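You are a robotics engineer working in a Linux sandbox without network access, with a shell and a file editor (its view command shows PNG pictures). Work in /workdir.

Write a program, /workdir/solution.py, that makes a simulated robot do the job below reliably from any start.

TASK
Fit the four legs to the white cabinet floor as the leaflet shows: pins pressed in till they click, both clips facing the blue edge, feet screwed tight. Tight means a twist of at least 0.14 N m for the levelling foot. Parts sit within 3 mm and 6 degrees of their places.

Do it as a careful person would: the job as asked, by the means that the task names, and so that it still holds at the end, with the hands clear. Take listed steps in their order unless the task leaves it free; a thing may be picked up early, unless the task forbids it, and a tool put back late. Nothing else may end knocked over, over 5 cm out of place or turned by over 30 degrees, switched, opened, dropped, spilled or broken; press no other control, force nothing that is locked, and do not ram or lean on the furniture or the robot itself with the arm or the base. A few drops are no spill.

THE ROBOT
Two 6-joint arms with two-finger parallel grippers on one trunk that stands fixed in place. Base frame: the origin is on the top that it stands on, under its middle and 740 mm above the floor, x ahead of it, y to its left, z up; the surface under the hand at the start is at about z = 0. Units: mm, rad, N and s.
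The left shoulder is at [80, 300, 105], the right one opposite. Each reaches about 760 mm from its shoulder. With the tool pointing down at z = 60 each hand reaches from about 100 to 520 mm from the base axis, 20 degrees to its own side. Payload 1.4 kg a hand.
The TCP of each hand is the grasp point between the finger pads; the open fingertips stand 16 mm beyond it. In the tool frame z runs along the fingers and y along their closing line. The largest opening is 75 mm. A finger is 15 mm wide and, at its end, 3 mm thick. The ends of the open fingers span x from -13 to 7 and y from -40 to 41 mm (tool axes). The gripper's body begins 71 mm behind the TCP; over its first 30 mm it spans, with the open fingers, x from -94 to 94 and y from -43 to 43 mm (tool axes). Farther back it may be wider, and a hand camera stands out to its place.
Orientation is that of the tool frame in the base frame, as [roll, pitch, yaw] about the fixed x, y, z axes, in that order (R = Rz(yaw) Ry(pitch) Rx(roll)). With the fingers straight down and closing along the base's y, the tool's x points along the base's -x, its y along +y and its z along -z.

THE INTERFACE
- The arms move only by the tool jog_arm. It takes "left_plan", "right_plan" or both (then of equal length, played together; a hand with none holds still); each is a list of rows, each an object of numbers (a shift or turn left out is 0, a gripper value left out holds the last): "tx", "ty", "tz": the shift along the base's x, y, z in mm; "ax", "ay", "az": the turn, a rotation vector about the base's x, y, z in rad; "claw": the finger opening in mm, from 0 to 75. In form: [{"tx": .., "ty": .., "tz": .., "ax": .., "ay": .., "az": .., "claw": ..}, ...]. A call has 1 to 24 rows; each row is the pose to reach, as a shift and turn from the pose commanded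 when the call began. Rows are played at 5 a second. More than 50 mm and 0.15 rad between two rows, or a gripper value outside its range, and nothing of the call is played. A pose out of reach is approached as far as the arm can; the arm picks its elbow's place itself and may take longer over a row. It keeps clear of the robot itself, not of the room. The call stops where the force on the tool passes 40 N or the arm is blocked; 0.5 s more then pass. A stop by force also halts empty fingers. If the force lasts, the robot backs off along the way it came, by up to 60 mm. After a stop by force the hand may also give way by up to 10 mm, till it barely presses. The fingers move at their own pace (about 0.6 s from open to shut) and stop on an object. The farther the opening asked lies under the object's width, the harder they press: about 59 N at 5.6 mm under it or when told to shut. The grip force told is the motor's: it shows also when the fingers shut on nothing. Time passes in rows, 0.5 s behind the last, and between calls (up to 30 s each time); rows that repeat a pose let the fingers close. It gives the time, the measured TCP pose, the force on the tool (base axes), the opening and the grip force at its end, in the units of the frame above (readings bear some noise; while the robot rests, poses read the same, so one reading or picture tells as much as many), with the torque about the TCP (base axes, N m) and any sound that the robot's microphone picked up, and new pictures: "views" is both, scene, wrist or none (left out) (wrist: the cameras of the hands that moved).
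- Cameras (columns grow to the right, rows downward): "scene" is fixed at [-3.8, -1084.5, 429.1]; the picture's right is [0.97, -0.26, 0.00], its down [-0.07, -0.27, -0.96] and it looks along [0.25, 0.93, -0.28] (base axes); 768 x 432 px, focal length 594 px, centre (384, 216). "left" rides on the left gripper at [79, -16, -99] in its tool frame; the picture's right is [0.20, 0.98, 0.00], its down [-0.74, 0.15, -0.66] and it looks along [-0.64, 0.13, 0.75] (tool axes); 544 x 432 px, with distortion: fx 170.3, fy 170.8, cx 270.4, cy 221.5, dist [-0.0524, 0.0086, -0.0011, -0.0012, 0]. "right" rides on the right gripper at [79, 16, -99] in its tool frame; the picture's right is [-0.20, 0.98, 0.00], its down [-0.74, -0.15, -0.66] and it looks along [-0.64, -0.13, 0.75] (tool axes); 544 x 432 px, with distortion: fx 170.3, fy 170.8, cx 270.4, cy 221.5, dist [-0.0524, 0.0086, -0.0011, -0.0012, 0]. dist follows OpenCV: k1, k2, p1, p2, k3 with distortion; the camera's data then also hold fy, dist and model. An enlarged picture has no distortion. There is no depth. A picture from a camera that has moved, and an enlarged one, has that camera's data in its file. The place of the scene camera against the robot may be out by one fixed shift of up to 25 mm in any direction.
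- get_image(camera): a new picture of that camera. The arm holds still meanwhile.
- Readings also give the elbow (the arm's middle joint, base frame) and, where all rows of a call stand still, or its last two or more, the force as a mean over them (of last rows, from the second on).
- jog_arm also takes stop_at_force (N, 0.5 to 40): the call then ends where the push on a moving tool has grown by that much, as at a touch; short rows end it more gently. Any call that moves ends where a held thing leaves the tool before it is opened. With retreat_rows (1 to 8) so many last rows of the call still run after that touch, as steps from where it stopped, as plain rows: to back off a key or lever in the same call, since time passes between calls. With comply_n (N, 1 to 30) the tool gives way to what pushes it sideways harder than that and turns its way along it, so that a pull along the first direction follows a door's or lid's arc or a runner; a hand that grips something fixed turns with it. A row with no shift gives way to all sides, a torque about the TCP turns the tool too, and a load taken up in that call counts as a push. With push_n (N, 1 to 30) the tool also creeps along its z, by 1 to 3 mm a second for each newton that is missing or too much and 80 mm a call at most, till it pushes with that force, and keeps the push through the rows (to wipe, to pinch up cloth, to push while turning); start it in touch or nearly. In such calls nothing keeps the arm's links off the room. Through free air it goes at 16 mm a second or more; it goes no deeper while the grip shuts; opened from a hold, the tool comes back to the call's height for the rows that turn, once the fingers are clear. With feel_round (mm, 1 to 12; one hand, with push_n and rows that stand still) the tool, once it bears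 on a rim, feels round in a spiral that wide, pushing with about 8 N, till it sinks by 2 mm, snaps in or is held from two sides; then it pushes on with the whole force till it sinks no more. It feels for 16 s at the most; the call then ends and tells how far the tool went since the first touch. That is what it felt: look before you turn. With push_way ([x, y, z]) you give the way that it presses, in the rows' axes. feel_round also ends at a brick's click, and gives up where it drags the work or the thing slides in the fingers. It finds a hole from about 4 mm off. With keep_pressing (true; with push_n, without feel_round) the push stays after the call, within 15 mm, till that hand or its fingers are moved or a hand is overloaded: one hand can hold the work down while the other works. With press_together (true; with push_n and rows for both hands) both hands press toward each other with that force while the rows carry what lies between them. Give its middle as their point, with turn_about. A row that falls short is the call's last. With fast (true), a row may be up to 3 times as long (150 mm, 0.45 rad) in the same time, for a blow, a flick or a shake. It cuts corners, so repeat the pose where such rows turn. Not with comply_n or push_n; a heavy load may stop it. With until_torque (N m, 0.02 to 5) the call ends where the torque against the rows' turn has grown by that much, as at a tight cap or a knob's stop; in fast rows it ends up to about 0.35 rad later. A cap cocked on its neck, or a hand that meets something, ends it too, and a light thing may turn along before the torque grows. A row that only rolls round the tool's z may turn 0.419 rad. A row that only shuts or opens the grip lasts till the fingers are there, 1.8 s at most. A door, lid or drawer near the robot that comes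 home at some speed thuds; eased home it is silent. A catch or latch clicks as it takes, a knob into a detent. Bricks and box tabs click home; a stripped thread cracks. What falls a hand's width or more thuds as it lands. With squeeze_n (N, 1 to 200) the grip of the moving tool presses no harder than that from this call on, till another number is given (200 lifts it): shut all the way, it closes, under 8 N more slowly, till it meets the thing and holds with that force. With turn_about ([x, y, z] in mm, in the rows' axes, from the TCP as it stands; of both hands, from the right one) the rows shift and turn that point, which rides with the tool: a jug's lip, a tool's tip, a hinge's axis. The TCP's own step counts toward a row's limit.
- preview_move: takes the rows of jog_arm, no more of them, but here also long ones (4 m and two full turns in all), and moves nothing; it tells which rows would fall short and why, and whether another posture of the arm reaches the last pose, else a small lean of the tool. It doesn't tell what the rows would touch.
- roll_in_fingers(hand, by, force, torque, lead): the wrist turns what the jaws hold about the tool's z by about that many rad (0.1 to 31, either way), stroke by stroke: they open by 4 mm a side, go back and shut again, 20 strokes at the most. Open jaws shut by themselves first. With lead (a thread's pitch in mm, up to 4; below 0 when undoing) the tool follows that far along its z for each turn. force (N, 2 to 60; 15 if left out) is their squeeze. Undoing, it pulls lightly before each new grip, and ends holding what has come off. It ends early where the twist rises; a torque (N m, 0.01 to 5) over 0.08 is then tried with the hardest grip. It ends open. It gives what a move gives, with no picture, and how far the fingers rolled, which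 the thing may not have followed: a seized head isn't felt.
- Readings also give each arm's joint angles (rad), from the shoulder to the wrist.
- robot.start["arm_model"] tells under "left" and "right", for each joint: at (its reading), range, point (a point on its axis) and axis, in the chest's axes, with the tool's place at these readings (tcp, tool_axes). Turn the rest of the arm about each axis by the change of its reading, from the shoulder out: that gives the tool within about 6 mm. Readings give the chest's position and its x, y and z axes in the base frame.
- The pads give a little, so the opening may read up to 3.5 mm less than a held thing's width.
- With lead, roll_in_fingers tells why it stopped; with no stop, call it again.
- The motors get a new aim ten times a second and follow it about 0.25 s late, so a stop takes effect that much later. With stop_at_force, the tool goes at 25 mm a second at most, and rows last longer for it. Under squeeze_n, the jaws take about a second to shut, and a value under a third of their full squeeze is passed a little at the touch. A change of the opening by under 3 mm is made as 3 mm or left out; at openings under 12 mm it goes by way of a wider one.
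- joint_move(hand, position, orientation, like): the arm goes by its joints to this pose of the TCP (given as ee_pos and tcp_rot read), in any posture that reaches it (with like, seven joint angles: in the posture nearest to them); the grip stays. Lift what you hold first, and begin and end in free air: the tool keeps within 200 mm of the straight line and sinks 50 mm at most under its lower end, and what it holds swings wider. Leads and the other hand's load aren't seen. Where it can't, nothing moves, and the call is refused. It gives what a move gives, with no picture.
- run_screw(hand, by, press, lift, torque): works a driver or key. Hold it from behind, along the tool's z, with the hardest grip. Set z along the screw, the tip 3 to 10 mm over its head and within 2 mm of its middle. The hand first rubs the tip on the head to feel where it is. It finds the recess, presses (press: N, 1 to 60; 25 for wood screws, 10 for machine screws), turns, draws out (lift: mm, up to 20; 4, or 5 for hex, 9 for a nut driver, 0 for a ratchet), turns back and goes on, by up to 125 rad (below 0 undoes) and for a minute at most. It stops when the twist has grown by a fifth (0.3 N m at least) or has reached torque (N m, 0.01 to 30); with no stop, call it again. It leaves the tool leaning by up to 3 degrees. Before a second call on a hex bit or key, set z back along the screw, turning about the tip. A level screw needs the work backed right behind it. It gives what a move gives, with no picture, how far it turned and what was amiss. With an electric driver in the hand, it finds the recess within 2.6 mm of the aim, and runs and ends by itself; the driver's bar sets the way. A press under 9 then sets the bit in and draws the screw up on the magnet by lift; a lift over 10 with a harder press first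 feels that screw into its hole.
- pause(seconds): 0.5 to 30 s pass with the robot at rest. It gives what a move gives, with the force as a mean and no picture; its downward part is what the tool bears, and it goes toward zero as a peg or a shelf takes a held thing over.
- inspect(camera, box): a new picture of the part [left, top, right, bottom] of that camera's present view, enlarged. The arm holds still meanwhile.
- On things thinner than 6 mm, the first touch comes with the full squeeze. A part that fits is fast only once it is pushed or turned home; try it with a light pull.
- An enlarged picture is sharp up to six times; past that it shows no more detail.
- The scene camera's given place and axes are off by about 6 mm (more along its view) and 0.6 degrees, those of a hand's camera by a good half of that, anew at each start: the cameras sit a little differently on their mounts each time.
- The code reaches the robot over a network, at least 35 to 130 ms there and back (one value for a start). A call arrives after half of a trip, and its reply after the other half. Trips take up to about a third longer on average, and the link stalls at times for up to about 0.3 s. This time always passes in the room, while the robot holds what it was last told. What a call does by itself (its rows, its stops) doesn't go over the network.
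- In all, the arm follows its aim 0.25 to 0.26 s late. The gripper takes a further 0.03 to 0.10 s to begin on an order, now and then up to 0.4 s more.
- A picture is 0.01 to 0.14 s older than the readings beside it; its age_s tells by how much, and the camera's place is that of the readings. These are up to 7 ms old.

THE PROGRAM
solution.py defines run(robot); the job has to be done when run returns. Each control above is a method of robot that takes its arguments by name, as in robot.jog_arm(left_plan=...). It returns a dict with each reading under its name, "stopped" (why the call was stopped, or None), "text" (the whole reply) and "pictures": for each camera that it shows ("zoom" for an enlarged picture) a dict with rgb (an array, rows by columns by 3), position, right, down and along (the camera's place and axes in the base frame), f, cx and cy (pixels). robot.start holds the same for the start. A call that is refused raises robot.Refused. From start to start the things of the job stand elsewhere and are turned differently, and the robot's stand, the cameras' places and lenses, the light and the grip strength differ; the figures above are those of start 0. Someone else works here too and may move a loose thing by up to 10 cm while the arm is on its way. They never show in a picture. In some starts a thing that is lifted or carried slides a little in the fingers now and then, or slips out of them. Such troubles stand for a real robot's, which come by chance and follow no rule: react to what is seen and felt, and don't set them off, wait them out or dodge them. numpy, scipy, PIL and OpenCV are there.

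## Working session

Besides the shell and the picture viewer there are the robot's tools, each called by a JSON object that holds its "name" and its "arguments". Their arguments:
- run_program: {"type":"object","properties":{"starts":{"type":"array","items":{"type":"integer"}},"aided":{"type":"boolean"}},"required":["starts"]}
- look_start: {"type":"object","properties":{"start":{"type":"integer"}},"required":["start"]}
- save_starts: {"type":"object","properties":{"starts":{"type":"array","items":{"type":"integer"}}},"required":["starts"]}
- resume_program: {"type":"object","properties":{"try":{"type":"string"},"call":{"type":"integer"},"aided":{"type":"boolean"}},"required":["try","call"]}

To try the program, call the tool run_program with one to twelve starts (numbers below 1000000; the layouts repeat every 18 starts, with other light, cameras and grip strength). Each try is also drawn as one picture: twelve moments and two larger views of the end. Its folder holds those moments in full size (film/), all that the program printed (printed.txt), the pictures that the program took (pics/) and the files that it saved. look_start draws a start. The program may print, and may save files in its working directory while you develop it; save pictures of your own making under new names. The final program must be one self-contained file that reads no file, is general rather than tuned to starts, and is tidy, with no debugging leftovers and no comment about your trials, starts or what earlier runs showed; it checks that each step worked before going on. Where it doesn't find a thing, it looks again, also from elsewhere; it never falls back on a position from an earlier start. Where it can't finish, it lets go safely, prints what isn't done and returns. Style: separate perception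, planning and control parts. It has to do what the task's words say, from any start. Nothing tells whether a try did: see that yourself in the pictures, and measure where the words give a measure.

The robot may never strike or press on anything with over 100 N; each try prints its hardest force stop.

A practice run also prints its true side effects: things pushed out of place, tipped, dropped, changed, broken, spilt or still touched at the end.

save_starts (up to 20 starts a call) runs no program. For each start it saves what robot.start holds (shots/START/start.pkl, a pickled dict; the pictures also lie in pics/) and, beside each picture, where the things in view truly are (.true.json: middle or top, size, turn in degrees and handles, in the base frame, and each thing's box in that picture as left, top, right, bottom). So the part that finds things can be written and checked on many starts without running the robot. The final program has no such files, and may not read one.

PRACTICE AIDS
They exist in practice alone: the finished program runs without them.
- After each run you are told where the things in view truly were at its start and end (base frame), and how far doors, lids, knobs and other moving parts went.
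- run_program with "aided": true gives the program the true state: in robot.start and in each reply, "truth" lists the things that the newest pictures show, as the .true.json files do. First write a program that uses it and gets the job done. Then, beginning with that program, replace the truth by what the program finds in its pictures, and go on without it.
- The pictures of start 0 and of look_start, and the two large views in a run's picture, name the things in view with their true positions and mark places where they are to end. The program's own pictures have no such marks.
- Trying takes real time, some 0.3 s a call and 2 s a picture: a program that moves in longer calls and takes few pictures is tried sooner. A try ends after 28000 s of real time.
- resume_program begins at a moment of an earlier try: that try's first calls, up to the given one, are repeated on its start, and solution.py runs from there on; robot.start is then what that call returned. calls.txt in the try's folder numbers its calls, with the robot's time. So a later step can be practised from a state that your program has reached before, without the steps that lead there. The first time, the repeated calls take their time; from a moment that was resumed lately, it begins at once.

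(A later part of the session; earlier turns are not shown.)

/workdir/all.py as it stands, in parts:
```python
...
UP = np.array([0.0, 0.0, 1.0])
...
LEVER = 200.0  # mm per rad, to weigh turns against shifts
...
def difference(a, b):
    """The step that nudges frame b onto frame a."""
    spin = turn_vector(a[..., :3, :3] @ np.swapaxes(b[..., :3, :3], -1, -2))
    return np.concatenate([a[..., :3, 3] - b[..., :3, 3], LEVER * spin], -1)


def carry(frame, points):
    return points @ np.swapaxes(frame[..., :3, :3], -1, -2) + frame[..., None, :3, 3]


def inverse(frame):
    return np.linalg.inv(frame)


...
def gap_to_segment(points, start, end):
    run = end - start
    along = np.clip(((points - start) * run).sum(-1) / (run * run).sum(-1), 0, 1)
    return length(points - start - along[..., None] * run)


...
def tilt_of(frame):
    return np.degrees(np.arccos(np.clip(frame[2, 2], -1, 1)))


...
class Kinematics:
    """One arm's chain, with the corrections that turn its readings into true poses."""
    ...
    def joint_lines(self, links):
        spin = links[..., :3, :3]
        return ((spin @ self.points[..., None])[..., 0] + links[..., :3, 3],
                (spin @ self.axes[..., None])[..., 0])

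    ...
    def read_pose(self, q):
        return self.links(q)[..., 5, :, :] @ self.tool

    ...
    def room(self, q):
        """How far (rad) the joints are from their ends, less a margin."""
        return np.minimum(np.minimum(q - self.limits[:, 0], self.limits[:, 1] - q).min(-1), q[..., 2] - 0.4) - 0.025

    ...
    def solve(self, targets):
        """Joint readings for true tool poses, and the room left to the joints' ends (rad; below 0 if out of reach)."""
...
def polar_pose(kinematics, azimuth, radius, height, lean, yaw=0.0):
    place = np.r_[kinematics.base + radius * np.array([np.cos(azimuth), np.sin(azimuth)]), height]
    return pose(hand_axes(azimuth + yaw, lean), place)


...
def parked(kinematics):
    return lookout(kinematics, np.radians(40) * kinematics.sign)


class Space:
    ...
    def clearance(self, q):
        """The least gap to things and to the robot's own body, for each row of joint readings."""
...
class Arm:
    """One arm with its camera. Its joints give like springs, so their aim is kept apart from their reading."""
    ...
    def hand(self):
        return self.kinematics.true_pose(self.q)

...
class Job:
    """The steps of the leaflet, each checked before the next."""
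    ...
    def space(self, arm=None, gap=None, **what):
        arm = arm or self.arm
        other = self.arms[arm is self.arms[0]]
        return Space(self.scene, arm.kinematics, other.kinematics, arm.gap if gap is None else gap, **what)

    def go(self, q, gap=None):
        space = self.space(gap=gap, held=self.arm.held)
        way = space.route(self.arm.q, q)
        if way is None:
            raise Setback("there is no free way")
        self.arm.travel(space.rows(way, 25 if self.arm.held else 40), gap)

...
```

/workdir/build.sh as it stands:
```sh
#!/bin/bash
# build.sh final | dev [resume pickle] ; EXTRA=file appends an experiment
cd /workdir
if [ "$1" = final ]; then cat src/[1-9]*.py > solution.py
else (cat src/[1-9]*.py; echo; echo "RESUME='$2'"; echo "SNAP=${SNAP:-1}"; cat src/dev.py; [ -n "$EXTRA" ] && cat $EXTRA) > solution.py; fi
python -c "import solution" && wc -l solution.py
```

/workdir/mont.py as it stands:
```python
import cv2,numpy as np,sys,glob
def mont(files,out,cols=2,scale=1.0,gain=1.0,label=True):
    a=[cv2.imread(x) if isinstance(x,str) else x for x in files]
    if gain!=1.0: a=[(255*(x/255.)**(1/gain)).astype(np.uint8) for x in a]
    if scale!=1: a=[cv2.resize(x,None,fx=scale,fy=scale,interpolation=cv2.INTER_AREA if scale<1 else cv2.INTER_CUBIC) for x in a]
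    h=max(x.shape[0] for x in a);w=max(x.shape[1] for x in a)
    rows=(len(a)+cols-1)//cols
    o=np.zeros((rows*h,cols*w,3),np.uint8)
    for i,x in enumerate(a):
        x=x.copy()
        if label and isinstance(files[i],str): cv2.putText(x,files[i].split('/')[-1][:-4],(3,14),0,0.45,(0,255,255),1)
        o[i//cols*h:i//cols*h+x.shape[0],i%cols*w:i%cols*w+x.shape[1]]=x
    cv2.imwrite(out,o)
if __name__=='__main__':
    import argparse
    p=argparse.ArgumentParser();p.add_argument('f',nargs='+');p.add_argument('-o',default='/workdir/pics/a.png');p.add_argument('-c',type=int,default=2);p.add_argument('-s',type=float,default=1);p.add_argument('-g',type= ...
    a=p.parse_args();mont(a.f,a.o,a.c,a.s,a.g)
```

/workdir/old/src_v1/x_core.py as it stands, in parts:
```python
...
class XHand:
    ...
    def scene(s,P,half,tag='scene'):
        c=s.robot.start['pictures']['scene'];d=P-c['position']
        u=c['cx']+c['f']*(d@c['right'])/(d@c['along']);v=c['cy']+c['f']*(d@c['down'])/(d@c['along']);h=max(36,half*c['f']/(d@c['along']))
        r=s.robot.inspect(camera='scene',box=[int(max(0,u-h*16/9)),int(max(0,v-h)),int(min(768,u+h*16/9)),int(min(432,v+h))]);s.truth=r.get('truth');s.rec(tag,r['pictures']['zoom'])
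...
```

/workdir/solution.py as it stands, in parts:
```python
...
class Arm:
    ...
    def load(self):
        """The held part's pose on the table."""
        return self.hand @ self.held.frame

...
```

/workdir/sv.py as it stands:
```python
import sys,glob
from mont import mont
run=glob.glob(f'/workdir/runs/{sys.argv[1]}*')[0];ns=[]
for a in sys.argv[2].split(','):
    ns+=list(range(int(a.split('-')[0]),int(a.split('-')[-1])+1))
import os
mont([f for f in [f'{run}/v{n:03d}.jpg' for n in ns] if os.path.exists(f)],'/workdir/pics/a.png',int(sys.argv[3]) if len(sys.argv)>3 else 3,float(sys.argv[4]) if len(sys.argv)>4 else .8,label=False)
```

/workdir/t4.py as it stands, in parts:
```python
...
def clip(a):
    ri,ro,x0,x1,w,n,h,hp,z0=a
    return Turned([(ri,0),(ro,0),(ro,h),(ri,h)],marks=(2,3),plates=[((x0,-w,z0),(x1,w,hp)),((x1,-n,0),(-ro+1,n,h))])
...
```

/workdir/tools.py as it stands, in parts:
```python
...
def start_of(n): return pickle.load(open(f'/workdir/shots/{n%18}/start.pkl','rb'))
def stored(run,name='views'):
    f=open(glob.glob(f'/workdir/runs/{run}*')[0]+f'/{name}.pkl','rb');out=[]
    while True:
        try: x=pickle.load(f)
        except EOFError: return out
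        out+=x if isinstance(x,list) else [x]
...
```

```bash
cd /workdir; sed -n 596,612p runs/026_start120/out.txt | cut -c1-160; sed -n 322,333p runs/026_start120/calls.txt; python - <<'E'
from tools import *
J=stored('026_start120','jogs')
for j in J:
    if j['c']==326:
        for r in j['rows']: print({k:round(v,2) for k,v in r.items()})
        print(j['pos'],j['rot'],j['gap'],j['t'])
for d in stored('026_start120'):
    if d['n'] in (107,108): print([x for x in d['truth'] if x['name']=='leg tube' and x['tilt']>10])
print(set(x['name'] for d in stored('026_start120') for x in d['truth']))
E
```

```text
   STOPPED stopped in row 13 (left hand): the held thing left the tool; the commanded pose is now the measured one
   SETBACK a tube slipped out of the fingers
 recover a tube slipped out of the fingers [c326 t462 r1330]
  v107 wide [348.7 422.  170.1]y-38
  TRUTH socket[374,339,25]t0y-132 tube[374,339,63]t0y-112 clip[274,71,7]t0y-92 socket[370,169,25]t0y143 tube[204,342,63]t0y178 clip[267,-61,7]t0y-97 socket[204,
  begin_search [348.7 422.  170.1] [c327 t462 r1332]
  fingers 18 -> 18.2 0.0N  
 take_stock  [c328 t464 r1334]
  visit [348.7 422.    0. ] [c328 t464 r1334]
   look_down_on [348.7 422.    0. ] [c328 t464 r1334]
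    HEARD thud, thud, thud
    ~4 [348.1 422.7 126.8]y20 miss [-0.4  0.8  1.8  0.1  0.2 -0.2] push 0.0 F [-1.5 -0.5 -0.9] Tz 0.0 gap 18.2  thud, thud, thud 
    v108 wide [348.1 422.7 126.8]y20
  proposals tube  0.2s
  visit [243.9 483.3   0. ] [c330 t466 r1340]
   look_down_on [243.9 483.3   0. ] [c330 t466 r1340]
    ~5 [243.9 483.4 125.7]y40 miss [ 0.1  0.3  0.6  0.1  0.2 -0.3] push 0.0 F [0.6 1.1 0.2] Tz 0.01 gap 18.2   
322 453.0 s jog_arm
323 454.0 s jog_arm
324 455.5 s jog_arm
325 457.1 s jog_arm
326 462.4 s jog_arm
327 462.5 s get_image
328 463.6 s jog_arm
329 466.2 s jog_arm
330 466.3 s get_image
331 468.6 s jog_arm
332 468.7 s get_image
333 473.6 s jog_arm
{'tx': -19.83, 'ty': 2.21, 'tz': 8.19, 'ax': 0.03, 'ay': 0.04, 'az': 0.01}
{'tx': -37.94, 'ty': 2.79, 'tz': 17.81, 'ax': 0.06, 'ay': 0.07, 'az': 0.02}
{'tx': -56.79, 'ty': 2.83, 'tz': 27.0, 'ax': 0.08, 'ay': 0.1, 'az': 0.02}
{'tx': -76.3, 'ty': 2.31, 'tz': 35.72, 'ax': 0.11, 'ay': 0.14, 'az': 0.03}
{'tx': -96.42, 'ty': 1.26, 'tz': 43.97, 'ax': 0.14, 'ay': 0.17, 'az': 0.03}
{'tx': -117.08, 'ty': -0.32, 'tz': 51.72, 'ax': 0.16, 'ay': 0.2, 'az': 0.03}
{'tx': -138.2, 'ty': -2.41, 'tz': 58.96, 'ax': 0.19, 'ay': 0.23, 'az': 0.03}
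{'tx': -159.73, 'ty': -4.99, 'tz': 65.69, 'ax': 0.21, 'ay': 0.27, 'az': 0.03}
{'tx': -181.58, 'ty': -8.06, 'tz': 71.89, 'ax': 0.24, 'ay': 0.3, 'az': 0.03}
{'tx': -203.7, 'ty': -11.58, 'tz': 77.55, 'ax': 0.26, 'ay': 0.34, 'az': 0.02}
{'tx': -203.7, 'ty': -11.58, 'tz': 77.55, 'ax': 0.26, 'ay': 0.34, 'az': 0.02}
{'tx': -200.86, 'ty': -29.47, 'tz': 79.63, 'ax': 0.27, 'ay': 0.35, 'az': 0.03}
{'tx': -201.74, 'ty': -46.49, 'tz': 81.35, 'ax': 0.29, 'ay': 0.37, 'az': 0.05}
{'tx': -203.45, 'ty': -63.07, 'tz': 82.97, 'ax': 0.3, 'ay': 0.38, 'az': 0.06}
{'tx': -205.92, 'ty': -79.17, 'tz': 84.46, 'ax': 0.31, 'ay': 0.39, 'az': 0.08}
{'tx': -209.11, 'ty': -94.75, 'tz': 85.82, 'ax': 0.33, 'ay': 0.4, 'az': 0.09}
{'tx': -212.96, 'ty': -109.79, 'tz': 87.03, 'ax': 0.34, 'ay': 0.4, 'az': 0.11}
{'tx': -217.4, 'ty': -124.26, 'tz': 88.08, 'ax': 0.35, 'ay': 0.4, 'az': 0.13}
{'tx': -222.38, 'ty': -138.14, 'tz': 88.97, 'ax': 0.36, 'ay': 0.4, 'az': 0.15}
{'tx': -227.83, 'ty': -151.42, 'tz': 89.68, 'ax': 0.37, 'ay': 0.4, 'az': 0.17}
{'tx': -233.7, 'ty': -164.08, 'tz': 90.22, 'ax': 0.38, 'ay': 0.39, 'az': 0.19}
{'tx': -239.93, 'ty': -176.12, 'tz': 90.57, 'ax': 0.39, 'ay': 0.38, 'az': 0.21}
{'tx': -246.45, 'ty': -187.54, 'tz': 90.75, 'ax': 0.39, 'ay': 0.36, 'az': 0.23}
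[358.3, 432.2, 171.6] [3.108, 0.341, 2.503] 0.0 462.4
[{'name': 'leg tube', 'centre': [289.0, 456.0, 16.0], 'size': [31.0, 31.0, 80.0], 'yaw': 139.0, 'tilt': 89, 'foot_top_z': [0.0, 33.0]}]
[{'name': 'leg tube', 'centre': [105.0, 205.0, -724.0], 'size': [31.0, 31.0, 80.0], 'yaw': -176.0, 'tilt': 90, 'foot_top_z': [-744.0, -704.0]}]
{'locking pin', 'cabinet floor', 'levelling foot', 'leg tube', 'leg socket', 'toe kick clip'}
```

```bash
cd /workdir; n=$(grep -n "carry_out straighten" runs/026_start110/out.txt | head -1 | cut -d: -f1); tail -n +$n runs/026_start110/out.txt | grep -E "carry_out|SETBACK|clip sup|foot sup" | awk '{ $1=$1; print }' | sed -E 's/ n [0-9]+ at / /; s/ [0-9.]+s / /; s/z\[[^]]*\] t[0-9]+ //' | cut -c1-130 | awk '/clip sup/{if($4<0.4){k++;next}} {print}' | grep -v "foot sup" | head -60; for s in 108 110 115 116; do echo $s; grep YAWS runs/026_start$s/out.txt | awk '{printf "%s ", $0; print ""}' | sed 's/ *YAWS//' | python -c "
import sys
for k in ('socket','tube','clip','foot'):
    pass
L=[l.split() for l in sys.stdin];D=[dict(zip(l[::2],l[1::2])) for l in L]
for k in ('socket','clip','tube'): print(' ',k,' '.join(str(round(float(d[k]))) if k in d else '-' for d in D))
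"; done
```

```text
carry_out straighten clip 0 [c841 t1341 r5247]
v217 clip sup 0.54 [221. 332.2 41.9] d [-0.1 0.2 0.4 -1.2 -0.7 2.2] clip:[214, 331] y70
v218 clip sup 0.54 [221. 332.2 41.9] d [-0.1 0.2 0.4 -1.2 -0.7 2.2] clip:[214, 331] y70
v221 clip sup 0.41 [221. 332.2 42.1] d [-0.1 0.2 0.6 -1. -0.7 -0.7] clip:[214, 331] y70
v222 clip sup 0.41 [221. 332.1 42.1] d [-0. 0.2 0.6 -1.3 -0.8 10.4] clip:[214, 331] y70
v223 clip sup 0.68 [220.9 332.4 41. ] d [-0.2 0.5 -0.5 -1.2 -0.9 9.2] clip:[214, 331] y70
v224 clip sup 0.44 [221. 332.1 42.1] d [-0.1 0.2 0.6 -1.1 -0.8 -6.4] clip:[214, 331] y70
v225 clip sup 0.52 [221. 332.1 42. ] d [-0.1 0.2 0.5 -1.2 -0.7 1.8] clip:[214, 331] y70
v226 clip sup 0.57 [221. 332.2 42. ] d [ -0.1 0.2 0.5 -1.1 -0.8 -11. ] clip:[214, 331] y70
v227 clip sup 0.69 [221. 332.1 42. ] d [-0.1 0.2 0.5 -1.2 -0.7 -0.1] clip:[214, 331] y70
v228 clip sup 0.68 [221. 332.1 42. ] d [-0.1 0.2 0.5 -1.2 -0.7 -0. ] clip:[214, 331] y70
v229 clip sup 0.56 [221. 332.1 42. ] d [-0.1 0.2 0.5 -1.2 -0.7 0. ] clip:[214, 331] y70
v231 clip sup 0.58 [219.6 331.9 41.8] d [-0. 0.3 0.3 -0.9 0.6 -0. ] clip:[214, 331] y70
v233 clip sup 0.61 [220.5 332. 41.5] d [-0. 0.4 -0. -1.1 0.3 0. ] clip:[214, 331] y70
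v235 clip sup 0.52 [220.5 331.5 41.6] d [-0.1 0.1 0.1 -1.3 -0.2 2.4] clip:[214, 331] y70
v236 clip sup 0.52 [220.5 331.5 41.6] d [-0.1 0.1 0.1 -1.3 -0.2 2.4] clip:[214, 331] y70
v237 clip sup 0.40 [220.4 331.5 41.6] d [-0.2 0.1 0.1 -1.3 -0. -1.8] clip:[214, 331] y70
v238 clip sup 0.42 [220.4 331.5 41.6] d [-0.2 0.1 0.1 -1.4 0.2 3.1] clip:[214, 331] y70
v239 clip sup 0.41 [220.4 331.4 41.9] d [ -0.2 0. 0.4 -1.3 -0.3 -17.2] clip:[214, 331] y70
v240 clip sup 0.40 [220.4 331.5 41.8] d [-0.2 0.1 0.3 -1.2 -0.1 1.7] clip:[214, 331] y70
v241 clip sup 0.44 [220.5 331.4 41.9] d [-0.1 0. 0.4 -1.4 -0.2 1.1] clip:[214, 331] y70
v242 clip sup 0.65 [220.4 331.6 41.5] d [-0.2 0.2 0. -1.3 0. -0.6] clip:[214, 331] y70
v243 clip sup 0.55 [220.4 331.5 41.7] d [-0.2 0.1 0.2 -1.3 -0.1 -2.4] clip:[214, 331] y70
v244 clip sup 0.65 [220.5 331.5 41.8] d [-0.1 0.1 0.3 -1.3 -0.2 8.4] clip:[214, 331] y70
v245 clip sup 0.69 [220.5 331.5 41.7] d [-0.1 0.1 0.2 -1.3 -0.2 0. ] clip:[214, 331] y70
v246 clip sup 0.70 [220.5 331.5 41.7] d [-0.1 0.1 0.2 -1.3 -0.2 0. ] clip:[214, 331] y70
v247 clip sup 0.60 [220.4 331.5 41.8] d [-0.2 0.1 0.3 -1.3 -0.1 1. ] clip:[214, 331] y70
v249 clip sup 0.60 [220.2 332. 41.8] d [-0. 0.2 0.3 -1. 0.4 0.1] clip:[214, 331] y70
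v251 clip sup 0.62 [220.3 331.9 41.2] d [ 0.1 0.6 -0.3 -1.2 0.3 -0. ] clip:[214, 331] y70
v253 clip sup 0.54 [220.3 332.1 41.6] d [-0.1 0.4 0.1 -1.3 -0.4 -0.1] clip:[214, 331] y70
v254 clip sup 0.54 [220.3 332.1 41.6] d [-0.1 0.4 0.1 -1.3 -0.4 -0.1] clip:[214, 331] y70
v255 clip sup 0.43 [220.3 332. 41.9] d [-0.2 0.3 0.4 -1.3 -0.3 -3.2] clip:[214, 331] y70
v257 clip sup 0.41 [220.3 332.1 41.8] d [-0.1 0.3 0.3 -1.2 -0.4 -0.1] clip:[214, 331] y70
v259 clip sup 0.45 [220.3 332. 41.8] d [-0.1 0.3 0.3 -1.3 -0.4 -0.3] clip:[214, 331] y70
v260 clip sup 0.64 [220.3 332.3 40.8] d [-0.2 0.6 -0.7 -1.3 -0.7 -8.5] clip:[214, 331] y70
v261 clip sup 0.53 [220.3 332. 41.8] d [-0.1 0.3 0.3 -1.3 -0.5 -1.8] clip:[214, 331] y70
v262 clip sup 0.63 [220.3 332. 41.8] d [-0.1 0.3 0.3 -1.3 -0.4 0.8] clip:[214, 331] y70
v263 clip sup 0.67 [220.3 332.1 41.6] d [-0.1 0.3 0.1 -1.3 -0.5 0. ] clip:[214, 331] y70
v264 clip sup 0.67 [220.3 332.1 41.7] d [-0.1 0.3 0.2 -1.3 -0.5 0. ] clip:[214, 331] y70
v265 clip sup 0.58 [220.3 332. 41.8] d [-0.1 0.3 0.3 -1.3 -0.4 -0.5] clip:[214, 331] y70
v267 clip sup 0.48 [219.9 331.9 41.7] d [ 0.3 0.2 0.2 -0. -0.6 0.2] clip:[214, 331] y70
v268 clip sup 0.48 [219.9 331.9 41.7] d [ 0.3 0.2 0.2 -0. -0.6 0.2] clip:[214, 331] y70
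v269 clip sup 0.49 [219.7 331.8 42.1] d [-0. 0.1 0.6 -0.5 0.8 -1.9] clip:[214, 331] y70
v270 clip sup 0.45 [219.7 331.8 41.9] d [ 0. 0.1 0.4 -0.5 0.9 -1.1] clip:[214, 331] y70
v271 clip sup 0.45 [219.8 331.8 42. ] d [ 0.1 0.1 0.5 -0.7 0.6 -3.9] clip:[214, 331] y70
v272 clip sup 0.46 [219.8 331.8 42. ] d [ 0.1 0.1 0.5 -0.6 0.6 -0.2] clip:[214, 331] y70
v273 clip sup 0.44 [219.7 331.7 41.9] d [ 0.1 0.1 0.4 -1. 0.6 -4.7] clip:[214, 331] y70
v274 clip sup 0.51 [219.8 331.7 41.9] d [ 0.1 0.1 0.4 -0.9 0.6 2.2] clip:[214, 331] y70
v275 clip sup 0.59 [219.8 331.8 41.8] d [ 0.1 0.1 0.3 -0.7 0.6 6.3] clip:[214, 331] y70
v276 clip sup 0.70 [219.9 331.8 41.9] d [ 0.2 0.2 0.4 -0.1 -0.9 -1.1] clip:[214, 331] y70
v277 clip sup 0.76 [219.8 331.8 41.9] d [ 0.1 0.1 0.4 -0.7 0.5 0. ] clip:[214, 331] y70
v278 clip sup 0.78 [219.8 331.8 41.9] d [ 0.1 0.1 0.4 -0.7 0.6 -0. ] clip:[214, 331] y70
v279 clip sup 0.64 [219.8 331.8 41.8] d [ 0.1 0.1 0.3 -0.7 0.6 -0. ] clip:[214, 331] y70
SETBACK a clip would not face the blue edge
v282 clip sup 0.55 [220.7 332.1 41.9] d [-0.1 0.3 0.4 -1.1 -0.7 2. ] clip:[214, 331] y70
v283 clip sup 0.55 [220.7 332.1 41.9] d [-0.1 0.3 0.4 -1.1 -0.7 2. ] clip:[214, 331] y70
v286 clip sup 0.42 [220.7 332.1 42. ] d [-0.1 0.3 0.5 -1.1 -0.6 1.9] clip:[214, 331] y70
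v287 clip sup 0.40 [220.7 332.1 42. ] d [-0.1 0.3 0.5 -1.2 -0.6 10.2] clip:[214, 331] y70
v288 clip sup 0.69 [220.6 332.4 40.8] d [-0.2 0.6 -0.7 -1.2 -0.8 9.3] clip:[214, 331] y70
v289 clip sup 0.46 [220.7 332.1 41.8] d [-0.1 0.3 0.3 -1.1 -0.6 -5.3] clip:[214, 331] y70
108
  socket -134 -135 -135 -135 -135 -135 -123 -126 -103 -103 -103 -103 -103 -104 -105 -106
  clip -86 -86 -87 -87 -87 -87 -75 -78 -86 -86 -86 -87 -87 -89 -89 -90
  tube -140 -140 -141 -142 -142 -151 -153 -156 77 77 77 76 76 68 68 68
110
  socket -162 -163 -163 -163 -164 -164 -164 -164 -48 -48 -48 -48 -48 -48 -48 -49 -53 -55
  clip -85 -85 -86 -86 -86 -87 -87 -88 78 78 78 78 78 78 78 77 73 70
  tube -51 -52 -52 -54 -56 -62 -61 -65 -128 -129 -129 -130 -131 -132 -133 -165 -173 -178
115
  socket -174 -174 -174 -174 -174 -175 -179 -179 -112 -113 -112 -113 -113 -114 -114 -114
  clip -93 -93 -93 -93 -93 -94 -99 -98 -87 -87 -87 -87 -87 -88 -89 -88
  tube 157 156 156 155 155 147 121 113 -104 -106 -107 -107 -109 -115 -119 -120
116
  socket -125 -125 -125 -126 -126 -127 -125 -126 -177 -177 -177 -178 -178 -178 -174 -174
  clip -86 -86 -86 -86 -86 -88 -86 -87 -86 -85 -85 -86 -86 -86 -82 -83
  tube -87 -88 -89 -90 -91 -98 -115 -126 -81 -84 -85 -86 -87 -94 -111 -118
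```

```bash
cd /workdir; grep -E "clip sup" runs/026_start110/out.txt | head -12 | cut -c1-150; python sv.py 026_start110 36,37,92,94-96,170,171,173,217,227,245 4 .6
```

```text
   v036 clip sup 0.02 n 6 at [ 87.4 396.8  -0. ] d [ 7.4 -5.2 -0.   0.   0.1 -9.2] 0.6s clip:[204, 227] z[0, 14] t0 y-90
   v038 clip sup 0.03 n 10 at [419.4 267.6  -0. ] d [ 7.4 -4.4 -0.   0.  -0.   3.9] 0.8s clip:[204, 227] z[0, 14] t0 y-90
   v040 clip sup 0.06 n 18 at [435.7 588.5   0.5] d [ 1.7  8.5  0.5 -0.1 -0.1 -9.7] 0.9s clip:[204, 227] z[0, 14] t0 y-90
   v042 clip sup 0.67 n 205 at [234.4 160.2   0.4] d [-3.6  0.2  0.4 -0.3 -0.2 -0.2] 0.7s clip:[218, 160] z[0, 14] t0 y-70
   v043 clip sup 0.06 n 18 at [236.3 267.3  -1.3] d [ 0.3 -4.7 -1.3 -0.2  0.2  1.9] 0.8s clip:[204, 227] z[0, 14] t0 y-90
   v045 clip sup 0.03 n 7 at [431.  748.4  -0.2] d [-9.  -1.6 -0.2 -0.   0.  -1.4] 0.7s clip:[204, 227] z[0, 14] t0 y-90
   v048 clip sup 0.08 n 21 at [412.3 268.2  -0.3] d [ 8.3 -1.8 -0.3  0.  -0.   4. ] 1.0s clip:[204, 227] z[0, 14] t0 y-90
   v050 clip sup 0.02 n 6 at [ 88.6 187.2  -0.1] d [ 6.6 -8.8 -0.1 -0.   0.  -0.2] 0.7s clip:[204, 227] z[0, 14] t0 y-90
   v052 clip sup 0.11 n 33 at [433.4 589.8  -0.8] d [ -4.6   9.8  -0.8   0.1   0.2 -10.4] 0.5s clip:[204, 227] z[0, 14] t0 y-90
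   v054 clip sup 0.04 n 13 at [342.7 298.1  18. ] d [ 8.7 -1.9 -0.   0.1  0.   0. ] 0.8s clip:[204, 227] z[0, 14] t0 y-90
   v056 clip sup 0.08 n 25 at [295.4 268.7  -0.4] d [ 1.4  2.7 -0.4 -0.   0.1 -2. ] 0.7s clip:[204, 227] z[0, 14] t0 y-90
   v058 clip sup 0.53 n 161 at [220.8 226.6   0.3] d [-1.2 -1.4  0.3 -0.  -0.2 -0. ] 1.5s clip:[204, 227] z[0, 14] t0 y-90
```

View /workdir/pics/a.png

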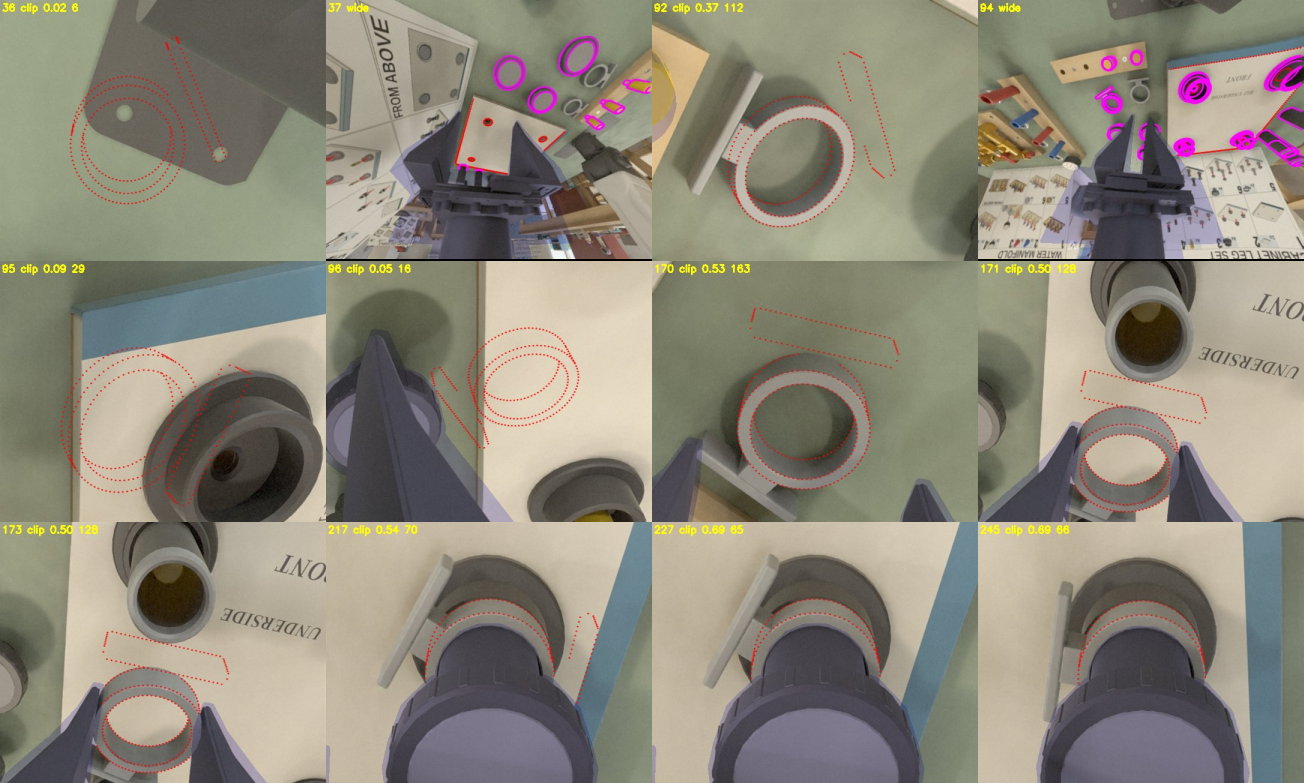

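```bash
cd /workdir; grep -A1 "choose tube 0" runs/026_start119/out.txt | head -2; cat > an15.py <<'E'
from tools import *
rows=[]
for run in sorted(glob.glob('runs/02[1-6]_*')):
    try: M=stored(run[5:],'moves')
    except Exception: continue
    K={s:Kinematics(start_of(int(run.split('start')[1])),s) for s in ('left','right')}
    for m in M:
        if m['stop'] and 'reach' in m['stop']:
            k=K[m['side']]
            for nm,q in (('at',m['q']),('want',m['rows'][-1])):
                links=k.links(q);joints=k.joint_lines(links)[0];hand=k.read_pose(q)
                camera=carry(hand,np.array([[79,-21*k.sign,-128]]));bulk=carry(hand,np.array([[0,-35,10],[0,35,10],[-60,-45,-60],[-60,45,-60],[0,-45,-70],[0,45,-70],[-44,0,-150]]))
                print(run[5:],nm,m['side'],np.degrees(q).round(),hand[:3,3].round(),'tilt',round(180-tilt_of(hand)),'cam-upper',gap_to_segment(camera,joints[1],joints[2]).round(),'cam',(camera[0]-joints[1]).round(),'bulk',gap_to_segment(bulk,joints[1],joints[2]).min().round(),'room',round(k.room(q),2))
print(np.degrees(k.limits).round())
E
python an15.py; cat an9.py | head -40
```

```text
 choose tube 0 [c303 t422 r1265]
  -> (left tube@[550.8 582.2  -1. ] lean30q0)
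026_start110 at left [-139.  -29.  126.   85.   91.  -40.] [-36. 343. 127.] tilt 2 cam-upper [105.] cam [-50. -40. 153.] bulk 60.0 room 0.03
026_start110 want left [-143.  -29.  126.   85.   91.  -41.] [-38. 337. 127.] tilt 2 cam-upper [107.] cam [-49. -45. 153.] bulk 58.0 room 0.02
026_start119 at left [ 13. -39. 141.  50.  99.  15.] [237. 274.  84.] tilt 28 cam-upper [81.] cam [ 30. -54.  54.] bulk 129.0 room 0.57
026_start119 want left [ 13. -39. 141.  50.  99.  16.] [237. 273.  85.] tilt 29 cam-upper [81.] cam [ 29. -55.  54.] bulk 129.0 room 0.57
026_start119 at left [ 13. -38. 142.  52.  99.  15.] [225. 276.  74.] tilt 25 cam-upper [75.] cam [ 23. -53.  51.] bulk 120.0 room 0.55
026_start119 want left [ 16. -41. 136.  62. 100.  18.] [210. 274. 105.] tilt 25 cam-upper [87.] cam [  8. -54.  83.] bulk 119.0 room 0.43
[[-148.  173.]
 [ -88.  118.]
 [   2.  175.]
 [ -88.   88.]
 [   2.  178.]
 [-118.  118.]]
from tools import *
import re
D=pickle.load(open('runs/020_start17/prev.pkl','rb'));s0=pickle.load(open('shots/17/start.pkl','rb'));k=Kinematics(s0,'left')
A=np.array([d[0] for d in D]);Q=np.array([d[1] for d in D]);bad=np.array(['short' in d[2] for d in D])
L=k.links(Q);p,a=k.joint_lines(L);T=k.read_pose(Q)
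def seg(x,u,v):
    t=np.clip(((x-u)*(v-u)).sum(-1)/((v-u)**2).sum(-1),0,1);return np.linalg.norm(x-u-t[...,None]*(v-u),axis=-1)
from scipy.optimize import differential_evolution
def clear(x):
    cam=carry(T,np.array([[x[0],x[1],x[2]]]))[:,0]
    d1=seg(cam,p[:,1],p[:,2])-x[3]
    d2=seg(cam,p[:,0]*[1,1,0],p[:,0]*[1,1,0]+UP*x[4])-x[5]
    H=carry(T,np.array([[0,-35,10],[0,35,10],[-60,-45,-60],[-60,45,-60],[0,-45,-70],[0,45,-70],[-44,0,-150]]))
    d3=seg(H,p[:,None,1],p[:,None,2]).min(1)-x[6]
    d4=seg(H,p[:,None,0]*[1,1,0],p[:,None,0]*[1,1,0]+UP*x[4]).min(1)-x[7]
    return np.stack([d1,d2,d3,d4],1)
def cost(x):
    c=clear(x).min(1);return np.where(bad,np.clip(c+2,0,30),np.clip(2-c,0,30)).sum()
r=differential_evolution(cost,[(50,100),(-30,10),(-130,-80),(0,90),(40,130),(0,90),(0,90),(0,90)],seed=1,maxiter=150,tol=1e-3);print(r.x,r.fun)
c=clear(r.x);m=c.min(1);print('bad but clear',np.sort(m[bad])[-12:],'ok but close',np.sort(m[~bad])[:12]);print(np.bincount(c.argmin(1)[bad]))
for i in np.where(bad&(m>3))[0]: print(A[i],np.degrees(Q[i]),c[i],re.findall(r'short by [\d.]+ mm and [\d.]+',D[i][2]))
```

```bash
cd /workdir; grep -n -B8 -A8 "preview_move" runs/020_start17/solution.py | tail -40; python - <<'E'
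import pickle
D=pickle.load(open('/workdir/runs/020_start17/prev.pkl','rb'));print(len(D));print(D[0][2][:500]);print([d[2][:600] for d in D if 'short' in d[2]][0])
E
```

```text
681-            H.arc(T);H.st('cal');H.wide('cal')
682-        H.arc(polar(H,50*sg,230,200,0,20))
683-      if B[1,3]>290:
684-        H.arc(polar(H,0,260,160,0,15));rng=np.random.default_rng(0);D=[]
685-        while len(D)<400:
686-            a=(rng.uniform(-20,20),rng.uniform(70,200),rng.uniform(15,220),rng.uniform(-115,115),rng.uniform(-15,45));T=polar(H,*a)
687-            q,ok=H.kin.solve(T)
688-            if not ok[0]: continue
689:            d=H.rows([T])[0];r=robot.preview_move(left_plan=[dict(zip(('tx','ty','tz','ax','ay','az'),map(float,d)))]);D.append((a,q[0],r['text']))
690-        pickle.dump(D,open('prev.pkl','wb'))
691-    finally: save()
400
every row is in reach
left hand would fall short: row 1 (row 1: the arm would meet the robot's body; short by 33.0 mm and 0.052 rad; no clear posture reaches the last pose from here; it does with the tool turned by [-0.07, 0.262, 0.0] rad about the base axes)
```

```bash
cd /workdir; cat > x2.py <<'E'
def work(s):
    rng=np.random.default_rng(int(s.arms[0].q[1]*1e4));out=[]
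    for arm in s.arms: s.arm=arm;s.go(parked(arm.kinematics))
    arm=s.arm=s.arms[0];k=arm.kinematics;s.go(k.solve(polar_pose(k,0,260,170,.3))[0]);s.scene.TALLEST=-500
    sp=s.space(gap=50)
    while len(out)<700:
        n=400;az=np.radians(rng.uniform(-110,130,n));r=rng.uniform(90,330,n);z=rng.uniform(15,200,n);lean=np.radians(rng.uniform(-45,55,n));yaw=rng.uniform(-2.1,2.1,n)
        H=np.array([polar_pose(k,*a) for a in zip(az,r,z,lean,yaw)]);q,room=k.solve(H);q=q[room>0];c=sp.clearance(q)
        for qq,cc in zip(q,c):
            if -15<cc<45:
                d=difference(k.read_pose(qq),k.read_pose(arm.aim))/np.repeat([1,LEVER],3)
                out.append((qq,cc,arm.robot.preview_move(left_plan=[dict(zip(Arm.ROW_KEYS,d.tolist()))])['text']))
    pickle.dump(out,open('prev.pkl','wb'));s.steps=[]
Job.work=work
E
EXTRA=x2.py ./build.sh dev
```

```text
2000 solution.py
```

{"name": "run_program", "arguments": {"starts": [119,120]}}

```text
start 119: the program ran to its end; ended at 70 s after 760 calls; force stops 0; side effects: none; picture: runs/027_start119/film.png
truly, at the start (base frame, mm): cabinet floor middle [316.0, 367.0, 9.0], turned -84.0 degrees; leg socket middle [99.0, 484.0, 18.0], turned -115.0 degrees; leg tube middle [357.0, 570.0, 40.0], turned -90.0 degrees; toe kick clip middle [295.0, 167.0, 7.0], turned -99.0 degrees; leg socket middle [178.0, 665.0, 18.0], turned -110.0 degrees; leg tube middle [370.0, 662.0, 40.0], turned -79.0 degrees; toe kick clip middle [264.0, 32.0, 7.0], turned -82.0 degrees; leg socket middle [262.0, 576.0, 18.0], turned -96.0 degrees; leg tube middle [471.0, 564.0, 40.0], turned -115.0 degrees; leg socket middle [303.0, 656.0, 18.0], turned -89.0 degrees; leg tube middle [549.0, 579.0, 40.0],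 turned -89.0 degrees; locking pin middle [195.0, 184.0, 27.0], turned -90.0 degrees; levelling foot middle [365.0, 173.0, 19.0], turned -95.0 degrees; locking pin middle [195.0, 138.0, 27.0], turned -90.0 degrees; levelling foot middle [341.0, 77.0, 19.0], turned -107.0 degrees; locking pin middle [195.0, 92.0, 27.0], turned -90.0 degrees
truly, at the end (base frame, mm): cabinet floor middle [316.0, 367.0, 9.0], turned -84.0 degrees; leg socket middle [99.0, 484.0, 18.0], turned -115.0 degrees; leg tube middle [357.0, 570.0, 40.0], turned -90.0 degrees; toe kick clip middle [295.0, 167.0, 7.0], turned -99.0 degrees; leg socket middle [178.0, 665.0, 18.0], turned -110.0 degrees; leg tube middle [370.0, 662.0, 40.0], turned -79.0 degrees; toe kick clip middle [264.0, 32.0, 7.0], turned -82.0 degrees; leg socket middle [262.0, 576.0, 18.0], turned -96.0 degrees; leg tube middle [471.0, 564.0, 40.0], turned -115.0 degrees; leg socket middle [303.0, 656.0, 18.0], turned -89.0 degrees; leg tube middle [549.0, 579.0, 40.0], turned -89.0 degrees; locking pin middle [195.0, 184.0, 27.0], turned -90.0 degrees; levelling foot middle [365.0, 173.0, 19.0], turned -95.0 degrees; locking pin middle [195.0, 138.0, 27.0], turned -90.0 degrees; levelling foot middle [341.0, 77.0, 19.0], turned -107.0 degrees; locking pin middle [195.0, 92.0, 27.0], turned -90.0 degrees

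start 120: the program ran to its end; ended at 78 s after 729 calls; force stops 0; side effects: none; picture: runs/027_start120/film.png
truly, at the start (base frame, mm): cabinet floor middle [286.0, 256.0, 9.0], turned -91.0 degrees; leg socket middle [170.0, 450.0, 18.0], turned -90.0 degrees; leg tube middle [352.0, 497.0, 40.0], turned -91.0 degrees; toe kick clip middle [274.0, 71.0, 7.0], turned -92.0 degrees; leg socket middle [99.0, 451.0, 18.0], turned -96.0 degrees; leg tube middle [492.0, 447.0, 40.0], turned -100.0 degrees; toe kick clip middle [267.0, -61.0, 7.0], turned -97.0 degrees; leg socket middle [251.0, 449.0, 18.0], turned -107.0 degrees; leg tube middle [433.0, 429.0, 40.0], turned -108.0 degrees; leg socket middle [261.0, 541.0, 18.0], turned -98.0 degrees; leg tube middle [567.0, 469.0, 40.0], turned -71.0 degrees; locking pin middle [195.0, 84.0, 27.0], turned -90.0 degrees; levelling foot middle [359.0, 66.0, 19.0], turned -76.0 degrees; locking pin middle [195.0, 38.0, 27.0], turned -90.0 degrees; levelling foot middle [344.0, -26.0, 19.0], turned -89.0 degrees; locking pin middle [195.0, -8.0, 27.0], turned -90.0 degrees
truly, at the end (base frame, mm): cabinet floor middle [286.0, 256.0, 9.0], turned -91.0 degrees; leg socket middle [170.0, 450.0, 18.0], turned -90.0 degrees; leg tube middle [352.0, 497.0, 40.0], turned -91.0 degrees; toe kick clip middle [274.0, 71.0, 7.0], turned -92.0 degrees; leg socket middle [99.0, 451.0, 18.0], turned -96.0 degrees; leg socket middle [251.0, 449.0, 18.0], turned -107.0 degrees; leg tube middle [433.0, 429.0, 40.0], turned -108.0 degrees; leg socket middle [261.0, 541.0, 18.0], turned -98.0 degrees; locking pin middle [195.0, 84.0, 27.0], turned -90.0 degrees; locking pin middle [195.0, 38.0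, 27.0], turned -90.0 degrees; levelling foot middle [344.0, -26.0, 19.0], turned -89.0 degrees; locking pin middle [195.0, -8.0, 27.0], turned -90.0 degrees; levelling foot middle [445.0, 65.0, 19.0], turned -91.0 degrees; locking pin middle [195.0, -54.0, 27.0], turned -90.0 degrees; levelling foot middle [435.0, -61.0, 19.0], turned -91.0 degrees; knurled nut middle [210.0, -235.0, 12.0], turned -90.0 degrees
```

```bash
cd /workdir; cat > an16.py <<'E'
from tools import *
from scipy.optimize import differential_evolution
D=sum([pickle.load(open(f'runs/027_start{n}/prev.pkl','rb')) for n in (119,120)],[])
D+=[(d[1],np.nan,d[2]) for d in pickle.load(open('runs/020_start17/prev.pkl','rb'))]
k=Kinematics(start_of(119),'left')
import re,collections
print(collections.Counter(re.sub(r'[-\d.]+','',d[2])[:110] for d in D).most_common(6))
D=[d for d in D if 'every row' in d[2] or "robot's body" in d[2] and 'no clear posture' in d[2]]
Q=np.array([d[0] for d in D]);C=np.array([d[1] for d in D]);bad=np.array(['short' in d[2] for d in D])
for lo in range(-15,45,5): m=(C>=lo)&(C<lo+5);print(lo,m.sum(),bad[m].sum(),end=' | ')
L=k.links(Q);p,a=k.joint_lines(L);T=k.read_pose(Q);print()
cam=carry(T,np.array([[79,-21,-128.]]))[:,0]
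for i in np.where(bad&(C>6))[0][:40]:
    l=inverse(L[i,0]);print(round(C[i]),np.degrees(Q[i]).round(),'tcp',T[i,:3,3].round(),'cam',cam[i].round(),'rel turret',(carry(l,cam[i][None])[0]-k.points[1]).round(),re.findall(r'short by ([\d.]+)',D[i][2]))
pickle.dump((Q,bad),open('tmp/self.pkl','wb'));print(k.points.round())
E
python an16.py
```

```text
[('every row is in reach', 1323), ("left hand would fall short: row  (row : the arm would meet the robot's body; short by  mm and  rad; no clear p", 371), ("left hand would fall short: row  (row : the arm would meet the robot's body; short by  mm and  rad; another po", 133), ('left hand would fall short: row  (row : joint  at its end ( is at the shoulder); short by  mm and  rad; anothe', 40), ('left hand would fall short: row  (row : joint  at its end ( is at the shoulder); short by  mm and  rad; no cle', 11), ('left hand would fall short: row  (row : joint ,  at its end ( is at the shoulder); short by  mm and  rad; anot', 3)]
-15 104 80 | -10 75 55 | -5 121 57 | 0 99 43 | 5 119 15 | 10 116 13 | 15 117 3 | 20 107 3 | 25 96 0 | 30 104 0 | 35 128 0 | 40 109 0 | 
13 [-116.  -44.  157.   31.  109.   25.] tcp [-58. 455.  38.] cam [ 73. 395.  85.] rel turret [ 59. -54. -20.] ['171.0']
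10 [ 38. -41. 158.  44.  56. -57.] tcp [138. 159.  22.] cam [146. 303.  72.] rel turret [ 47.  55. -33.] ['14.0']
18 [ 70. -29. 139.  70.  91.  81.] tcp [ 68. 156.  68.] cam [ -6. 120. 195.] rel turret [ 125. -125.   90.] ['29.0']
14 [-54. -12. 139.  68. 109. -49.] tcp [ 58. 441.  58.] cam [ 38. 418. 207.] rel turret [ 62.  87. 102.] ['55.0']
7 [-74.  12. 126.  78.  86.   7.] tcp [106. 398.  53.] cam [130. 409. 203.] rel turret [103. -39.  98.] ['46.0']
12 [-61. -34. 156.  44. 128.  68.] tcp [ 73. 468.  19.] cam [186. 379.  67.] rel turret [110. -74. -38.] ['58.0']
11 [-54.   9. 139.  66. 122. -38.] tcp [ 29. 447.  44.] cam [ 67. 430. 189.] rel turret [90. 69. 84.] ['89.0']
13 [ 84. -30. 143.  60.  69. -73.] tcp [ 57. 146.  48.] cam [161. 211. 138.] rel turret [80. 90. 33.] ['74.0']
15 [-60. -22. 140.  62.  92. -64.] tcp [ 92. 448.  48.] cam [ 18. 431. 179.] rel turret [ 72. 102.  74.] ['9.0']
10 [-101.  -36.  142.   65.   81.  -49.] tcp [ 28. 423.  63.] cam [-18. 327. 171.] rel turret [21. 72. 66.] ['160.0']
13 [-63. -23. 138.  67.  90.  21.] tcp [127. 396.  61.] cam [142. 320. 191.] rel turret [ 34. -65.  86.] ['17.0']
23 [ 41. -38. 157.  27. 107.  24.] tcp [235. 190.  31.] cam [ 92. 199.  82.] rel turret [ 71. -55. -24.] ['9.0']
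9 [-87. -27. 138.  70.  92. -61.] tcp [ 22. 429.  72.] cam [-35. 376. 203.] rel turret [51. 99. 97.] ['88.0']
10 [-88. -33. 151.  49. 109.  54.] tcp [ 46. 453.  23.] cam [157. 396. 110.] rel turret [ 80. -94.   5.] ['112.0']
18 [-114.  -20.  146.   57.   73.   78.] tcp [ 84. 466.  38.] cam [118. 493. 183.] rel turret [ 132. -131.   78.] ['149.0']
15 [126.  14. 125.  74. 110. -27.] tcp [ 42. 150.  49.] cam [ 18. 163. 199.] rel turret [116.  46.  94.] ['107.0']
13 [  42.  -22.  142.   76.   54. -116.] tcp [105. 171.  53.] cam [221. 256. 102.] rel turret [130.  73.  -3.] ['35.0']
12 [-126.  -26.  143.   66.   66. -100.] tcp [ -4. 433.  42.] cam [-105.  356.  126.] rel turret [123.  98.  21.] ['224.0']
10 [-82. -22. 141.  60.  90. -58.] tcp [ 41. 447.  43.] cam [-22. 392. 171.] rel turret [61. 92. 66.] ['63.0']
12 [ 74. -32. 150.  48.  71. -51.] tcp [ 85. 142.  27.] cam [142. 253. 113.] rel turret [48. 65.  8.] ['40.0']
7 [ -5. -71. 135.  76. 124.  34.] tcp [132. 380. 157.] cam [ 56. 250. 177.] rel turret [-29. -49.  71.] ['4.0']
10 [ 71.   7. 129.  73.  86.   5.] tcp [ 82. 193.  44.] cam [ 62. 189. 194.] rel turret [ 86. -35.  89.] ['62.0']
10 [-116.  -49.  163.   20.  104.   13.] tcp [-62. 477.  41.] cam [ 58. 387.  67.] rel turret [ 59. -37. -39.] ['211.0']
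21 [-97. -51. 159.  33. 125.  35.] tcp [-36. 471.  55.] cam [ 98. 403.  76.] rel turret [ 77. -51. -29.] ['158.0']
12 [-60. -12. 138.  64. 101. -46.] tcp [ 72. 445.  46.] cam [ 33. 414. 189.] rel turret [65. 80. 84.] ['34.0']
25 [ 97. -30. 137.  68. 104.  74.] tcp [ 40. 154.  74.] cam [-68. 178. 178.] rel turret [ 117. -112.   73.] ['9.0']
8 [-97. -31. 157.  15.  63. -30.] tcp [ 85. 543.  34.] cam [ 24. 407.  64.] rel turret [ 90.  21. -41.] ['199.0']
7 [-124.   -1.  142.   60.   64.   49.] tcp [ 82. 454.  32.] cam [ 80. 474. 182.] rel turret [ 113. -113.   77.] ['75.0']
6 [  11.  -26.  146.   72.   53. -109.] tcp [160. 215.  43.] cam [202. 351.  95.] rel turret [111.  76. -10.] ['19.0']
[[ 60. 300.  64.]
 [ 80. 300. 105.]
 [194. 299. 343.]
 [446. 298. 353.]
 [484. 297. 278.]
 [444. 297. 244.]]
```

```bash
cd /workdir; cat > an17.py <<'E'
from tools import *
from scipy.optimize import differential_evolution
Q,bad=pickle.load(open('tmp/self.pkl','rb'));k=Kinematics(start_of(119),'left')
L=k.links(Q);p,a=k.joint_lines(L);T=k.read_pose(Q)
H=carry(T,np.array([[0,-35,10],[0,35,10],[-60,-45,-60],[-60,45,-60],[0,-45,-70],[0,45,-70],[-44,0,-150]]))
b=np.r_[k.base,0];pole=np.array([0,0,0.])
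ok=(np.hypot(H[...,0],H[...,1]).min(1)>130)&(np.hypot(*carry(T,np.array([[79,-21,-128.]]))[:,0,:2].T)>130)
def clear(x):
    cam=carry(T,np.array([x[:3]]))
    return np.stack([gap_to_segment(cam,p[:,None,1],p[:,None,2])[:,0]-x[3],gap_to_segment(cam,b,b+UP*x[4])[:,0]-x[5],gap_to_segment(H,p[:,None,1],p[:,None,2]).min(1)-x[6],
        gap_to_segment(H,b+[0,-x[7],x[8]],b+[0,x[7],x[8]]).min(1)-x[9],gap_to_segment(H,b,b+UP*x[4]).min(1)-x[10]],1)
def cost(x):
    c=clear(x).min(1);return np.where(bad,4*np.clip(c,0,25),np.clip(-c,0,25))[ok].sum()
r=differential_evolution(cost,[(50,100),(-30,10),(-135,-80),(0,90),(40,130),(0,130),(0,90),(1,110),(-30,40),(0,110),(0,110)],seed=1,maxiter=120,tol=1e-3);print(r.x,r.fun)
c=clear(r.x);m=c.min(1);print('bad but clear',np.sort(m[bad&ok])[-14:],'\nok but close',np.sort(m[~bad&ok])[:60:4]);print(np.bincount(c.argmin(1)[bad&ok]),ok.sum())
for i in np.where(bad&ok&(m>3))[0]: print(np.degrees(Q[i]).round(),T[i,:3,3].round(),c[i].round())
print('near pole',[(round(np.hypot(H[i,:,0],H[i,:,1]).min()),bool(bad[i])) for i in np.where(~ok&(m>5))[0]][:50])
E
python an17.py
```

```text
[  69.89  -17.63 -128.82   77.03   40.06  115.63   63.67   75.05   14.38   66.08   86.4 ] 528.8951407586428
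bad but clear [0.38 0.63 0.94 0.96 1.04 1.14 1.29 1.89 2.2  2.27 2.59 3.12 6.   6.97] 
ok but close [-25.74 -10.57  -8.48  -7.72  -7.3   -6.98  -6.66  -6.2   -5.15  -4.76  -4.38  -3.91  -3.32  -2.9   -2.71]
[110  25  92  89  30] 1408
[-13. -34. 139.  71.  78. -74.] [182. 337.  71.] [59. 75.  6. 37. 10.]
[-97. -31. 157.  15.  63. -30.] [ 85. 543.  34.] [27.  7. 98. 60. 97.]
[-13. -31. 150.  62.  84.  79.] [184. 268.  29.] [89. 94.  3. 23.  6.]
near pole [(58, False), (69, False), (97, False), (88, False), (180, False), (49, False), (127, False), (67, False), (109, False), (91, False), (111, False), (78, False), (65, False), (118, False), (141, False), (174, False), (84, False), (118, False), (162, False), (89, False), (111, False), (84, False), (138, False), (111, False), (117, False), (118, False), (130, False), (156, False), (104, False), (203, False), (97, False), (147, False), (103, False), (210, False), (120, False), (107, False), (160, False), (100, False), (79, False), (69, False), (105, False), (60, True), (175, False), (128, False), (68, False), (114, False), (102, False), (120, False), (78, False), (144, False)]
```

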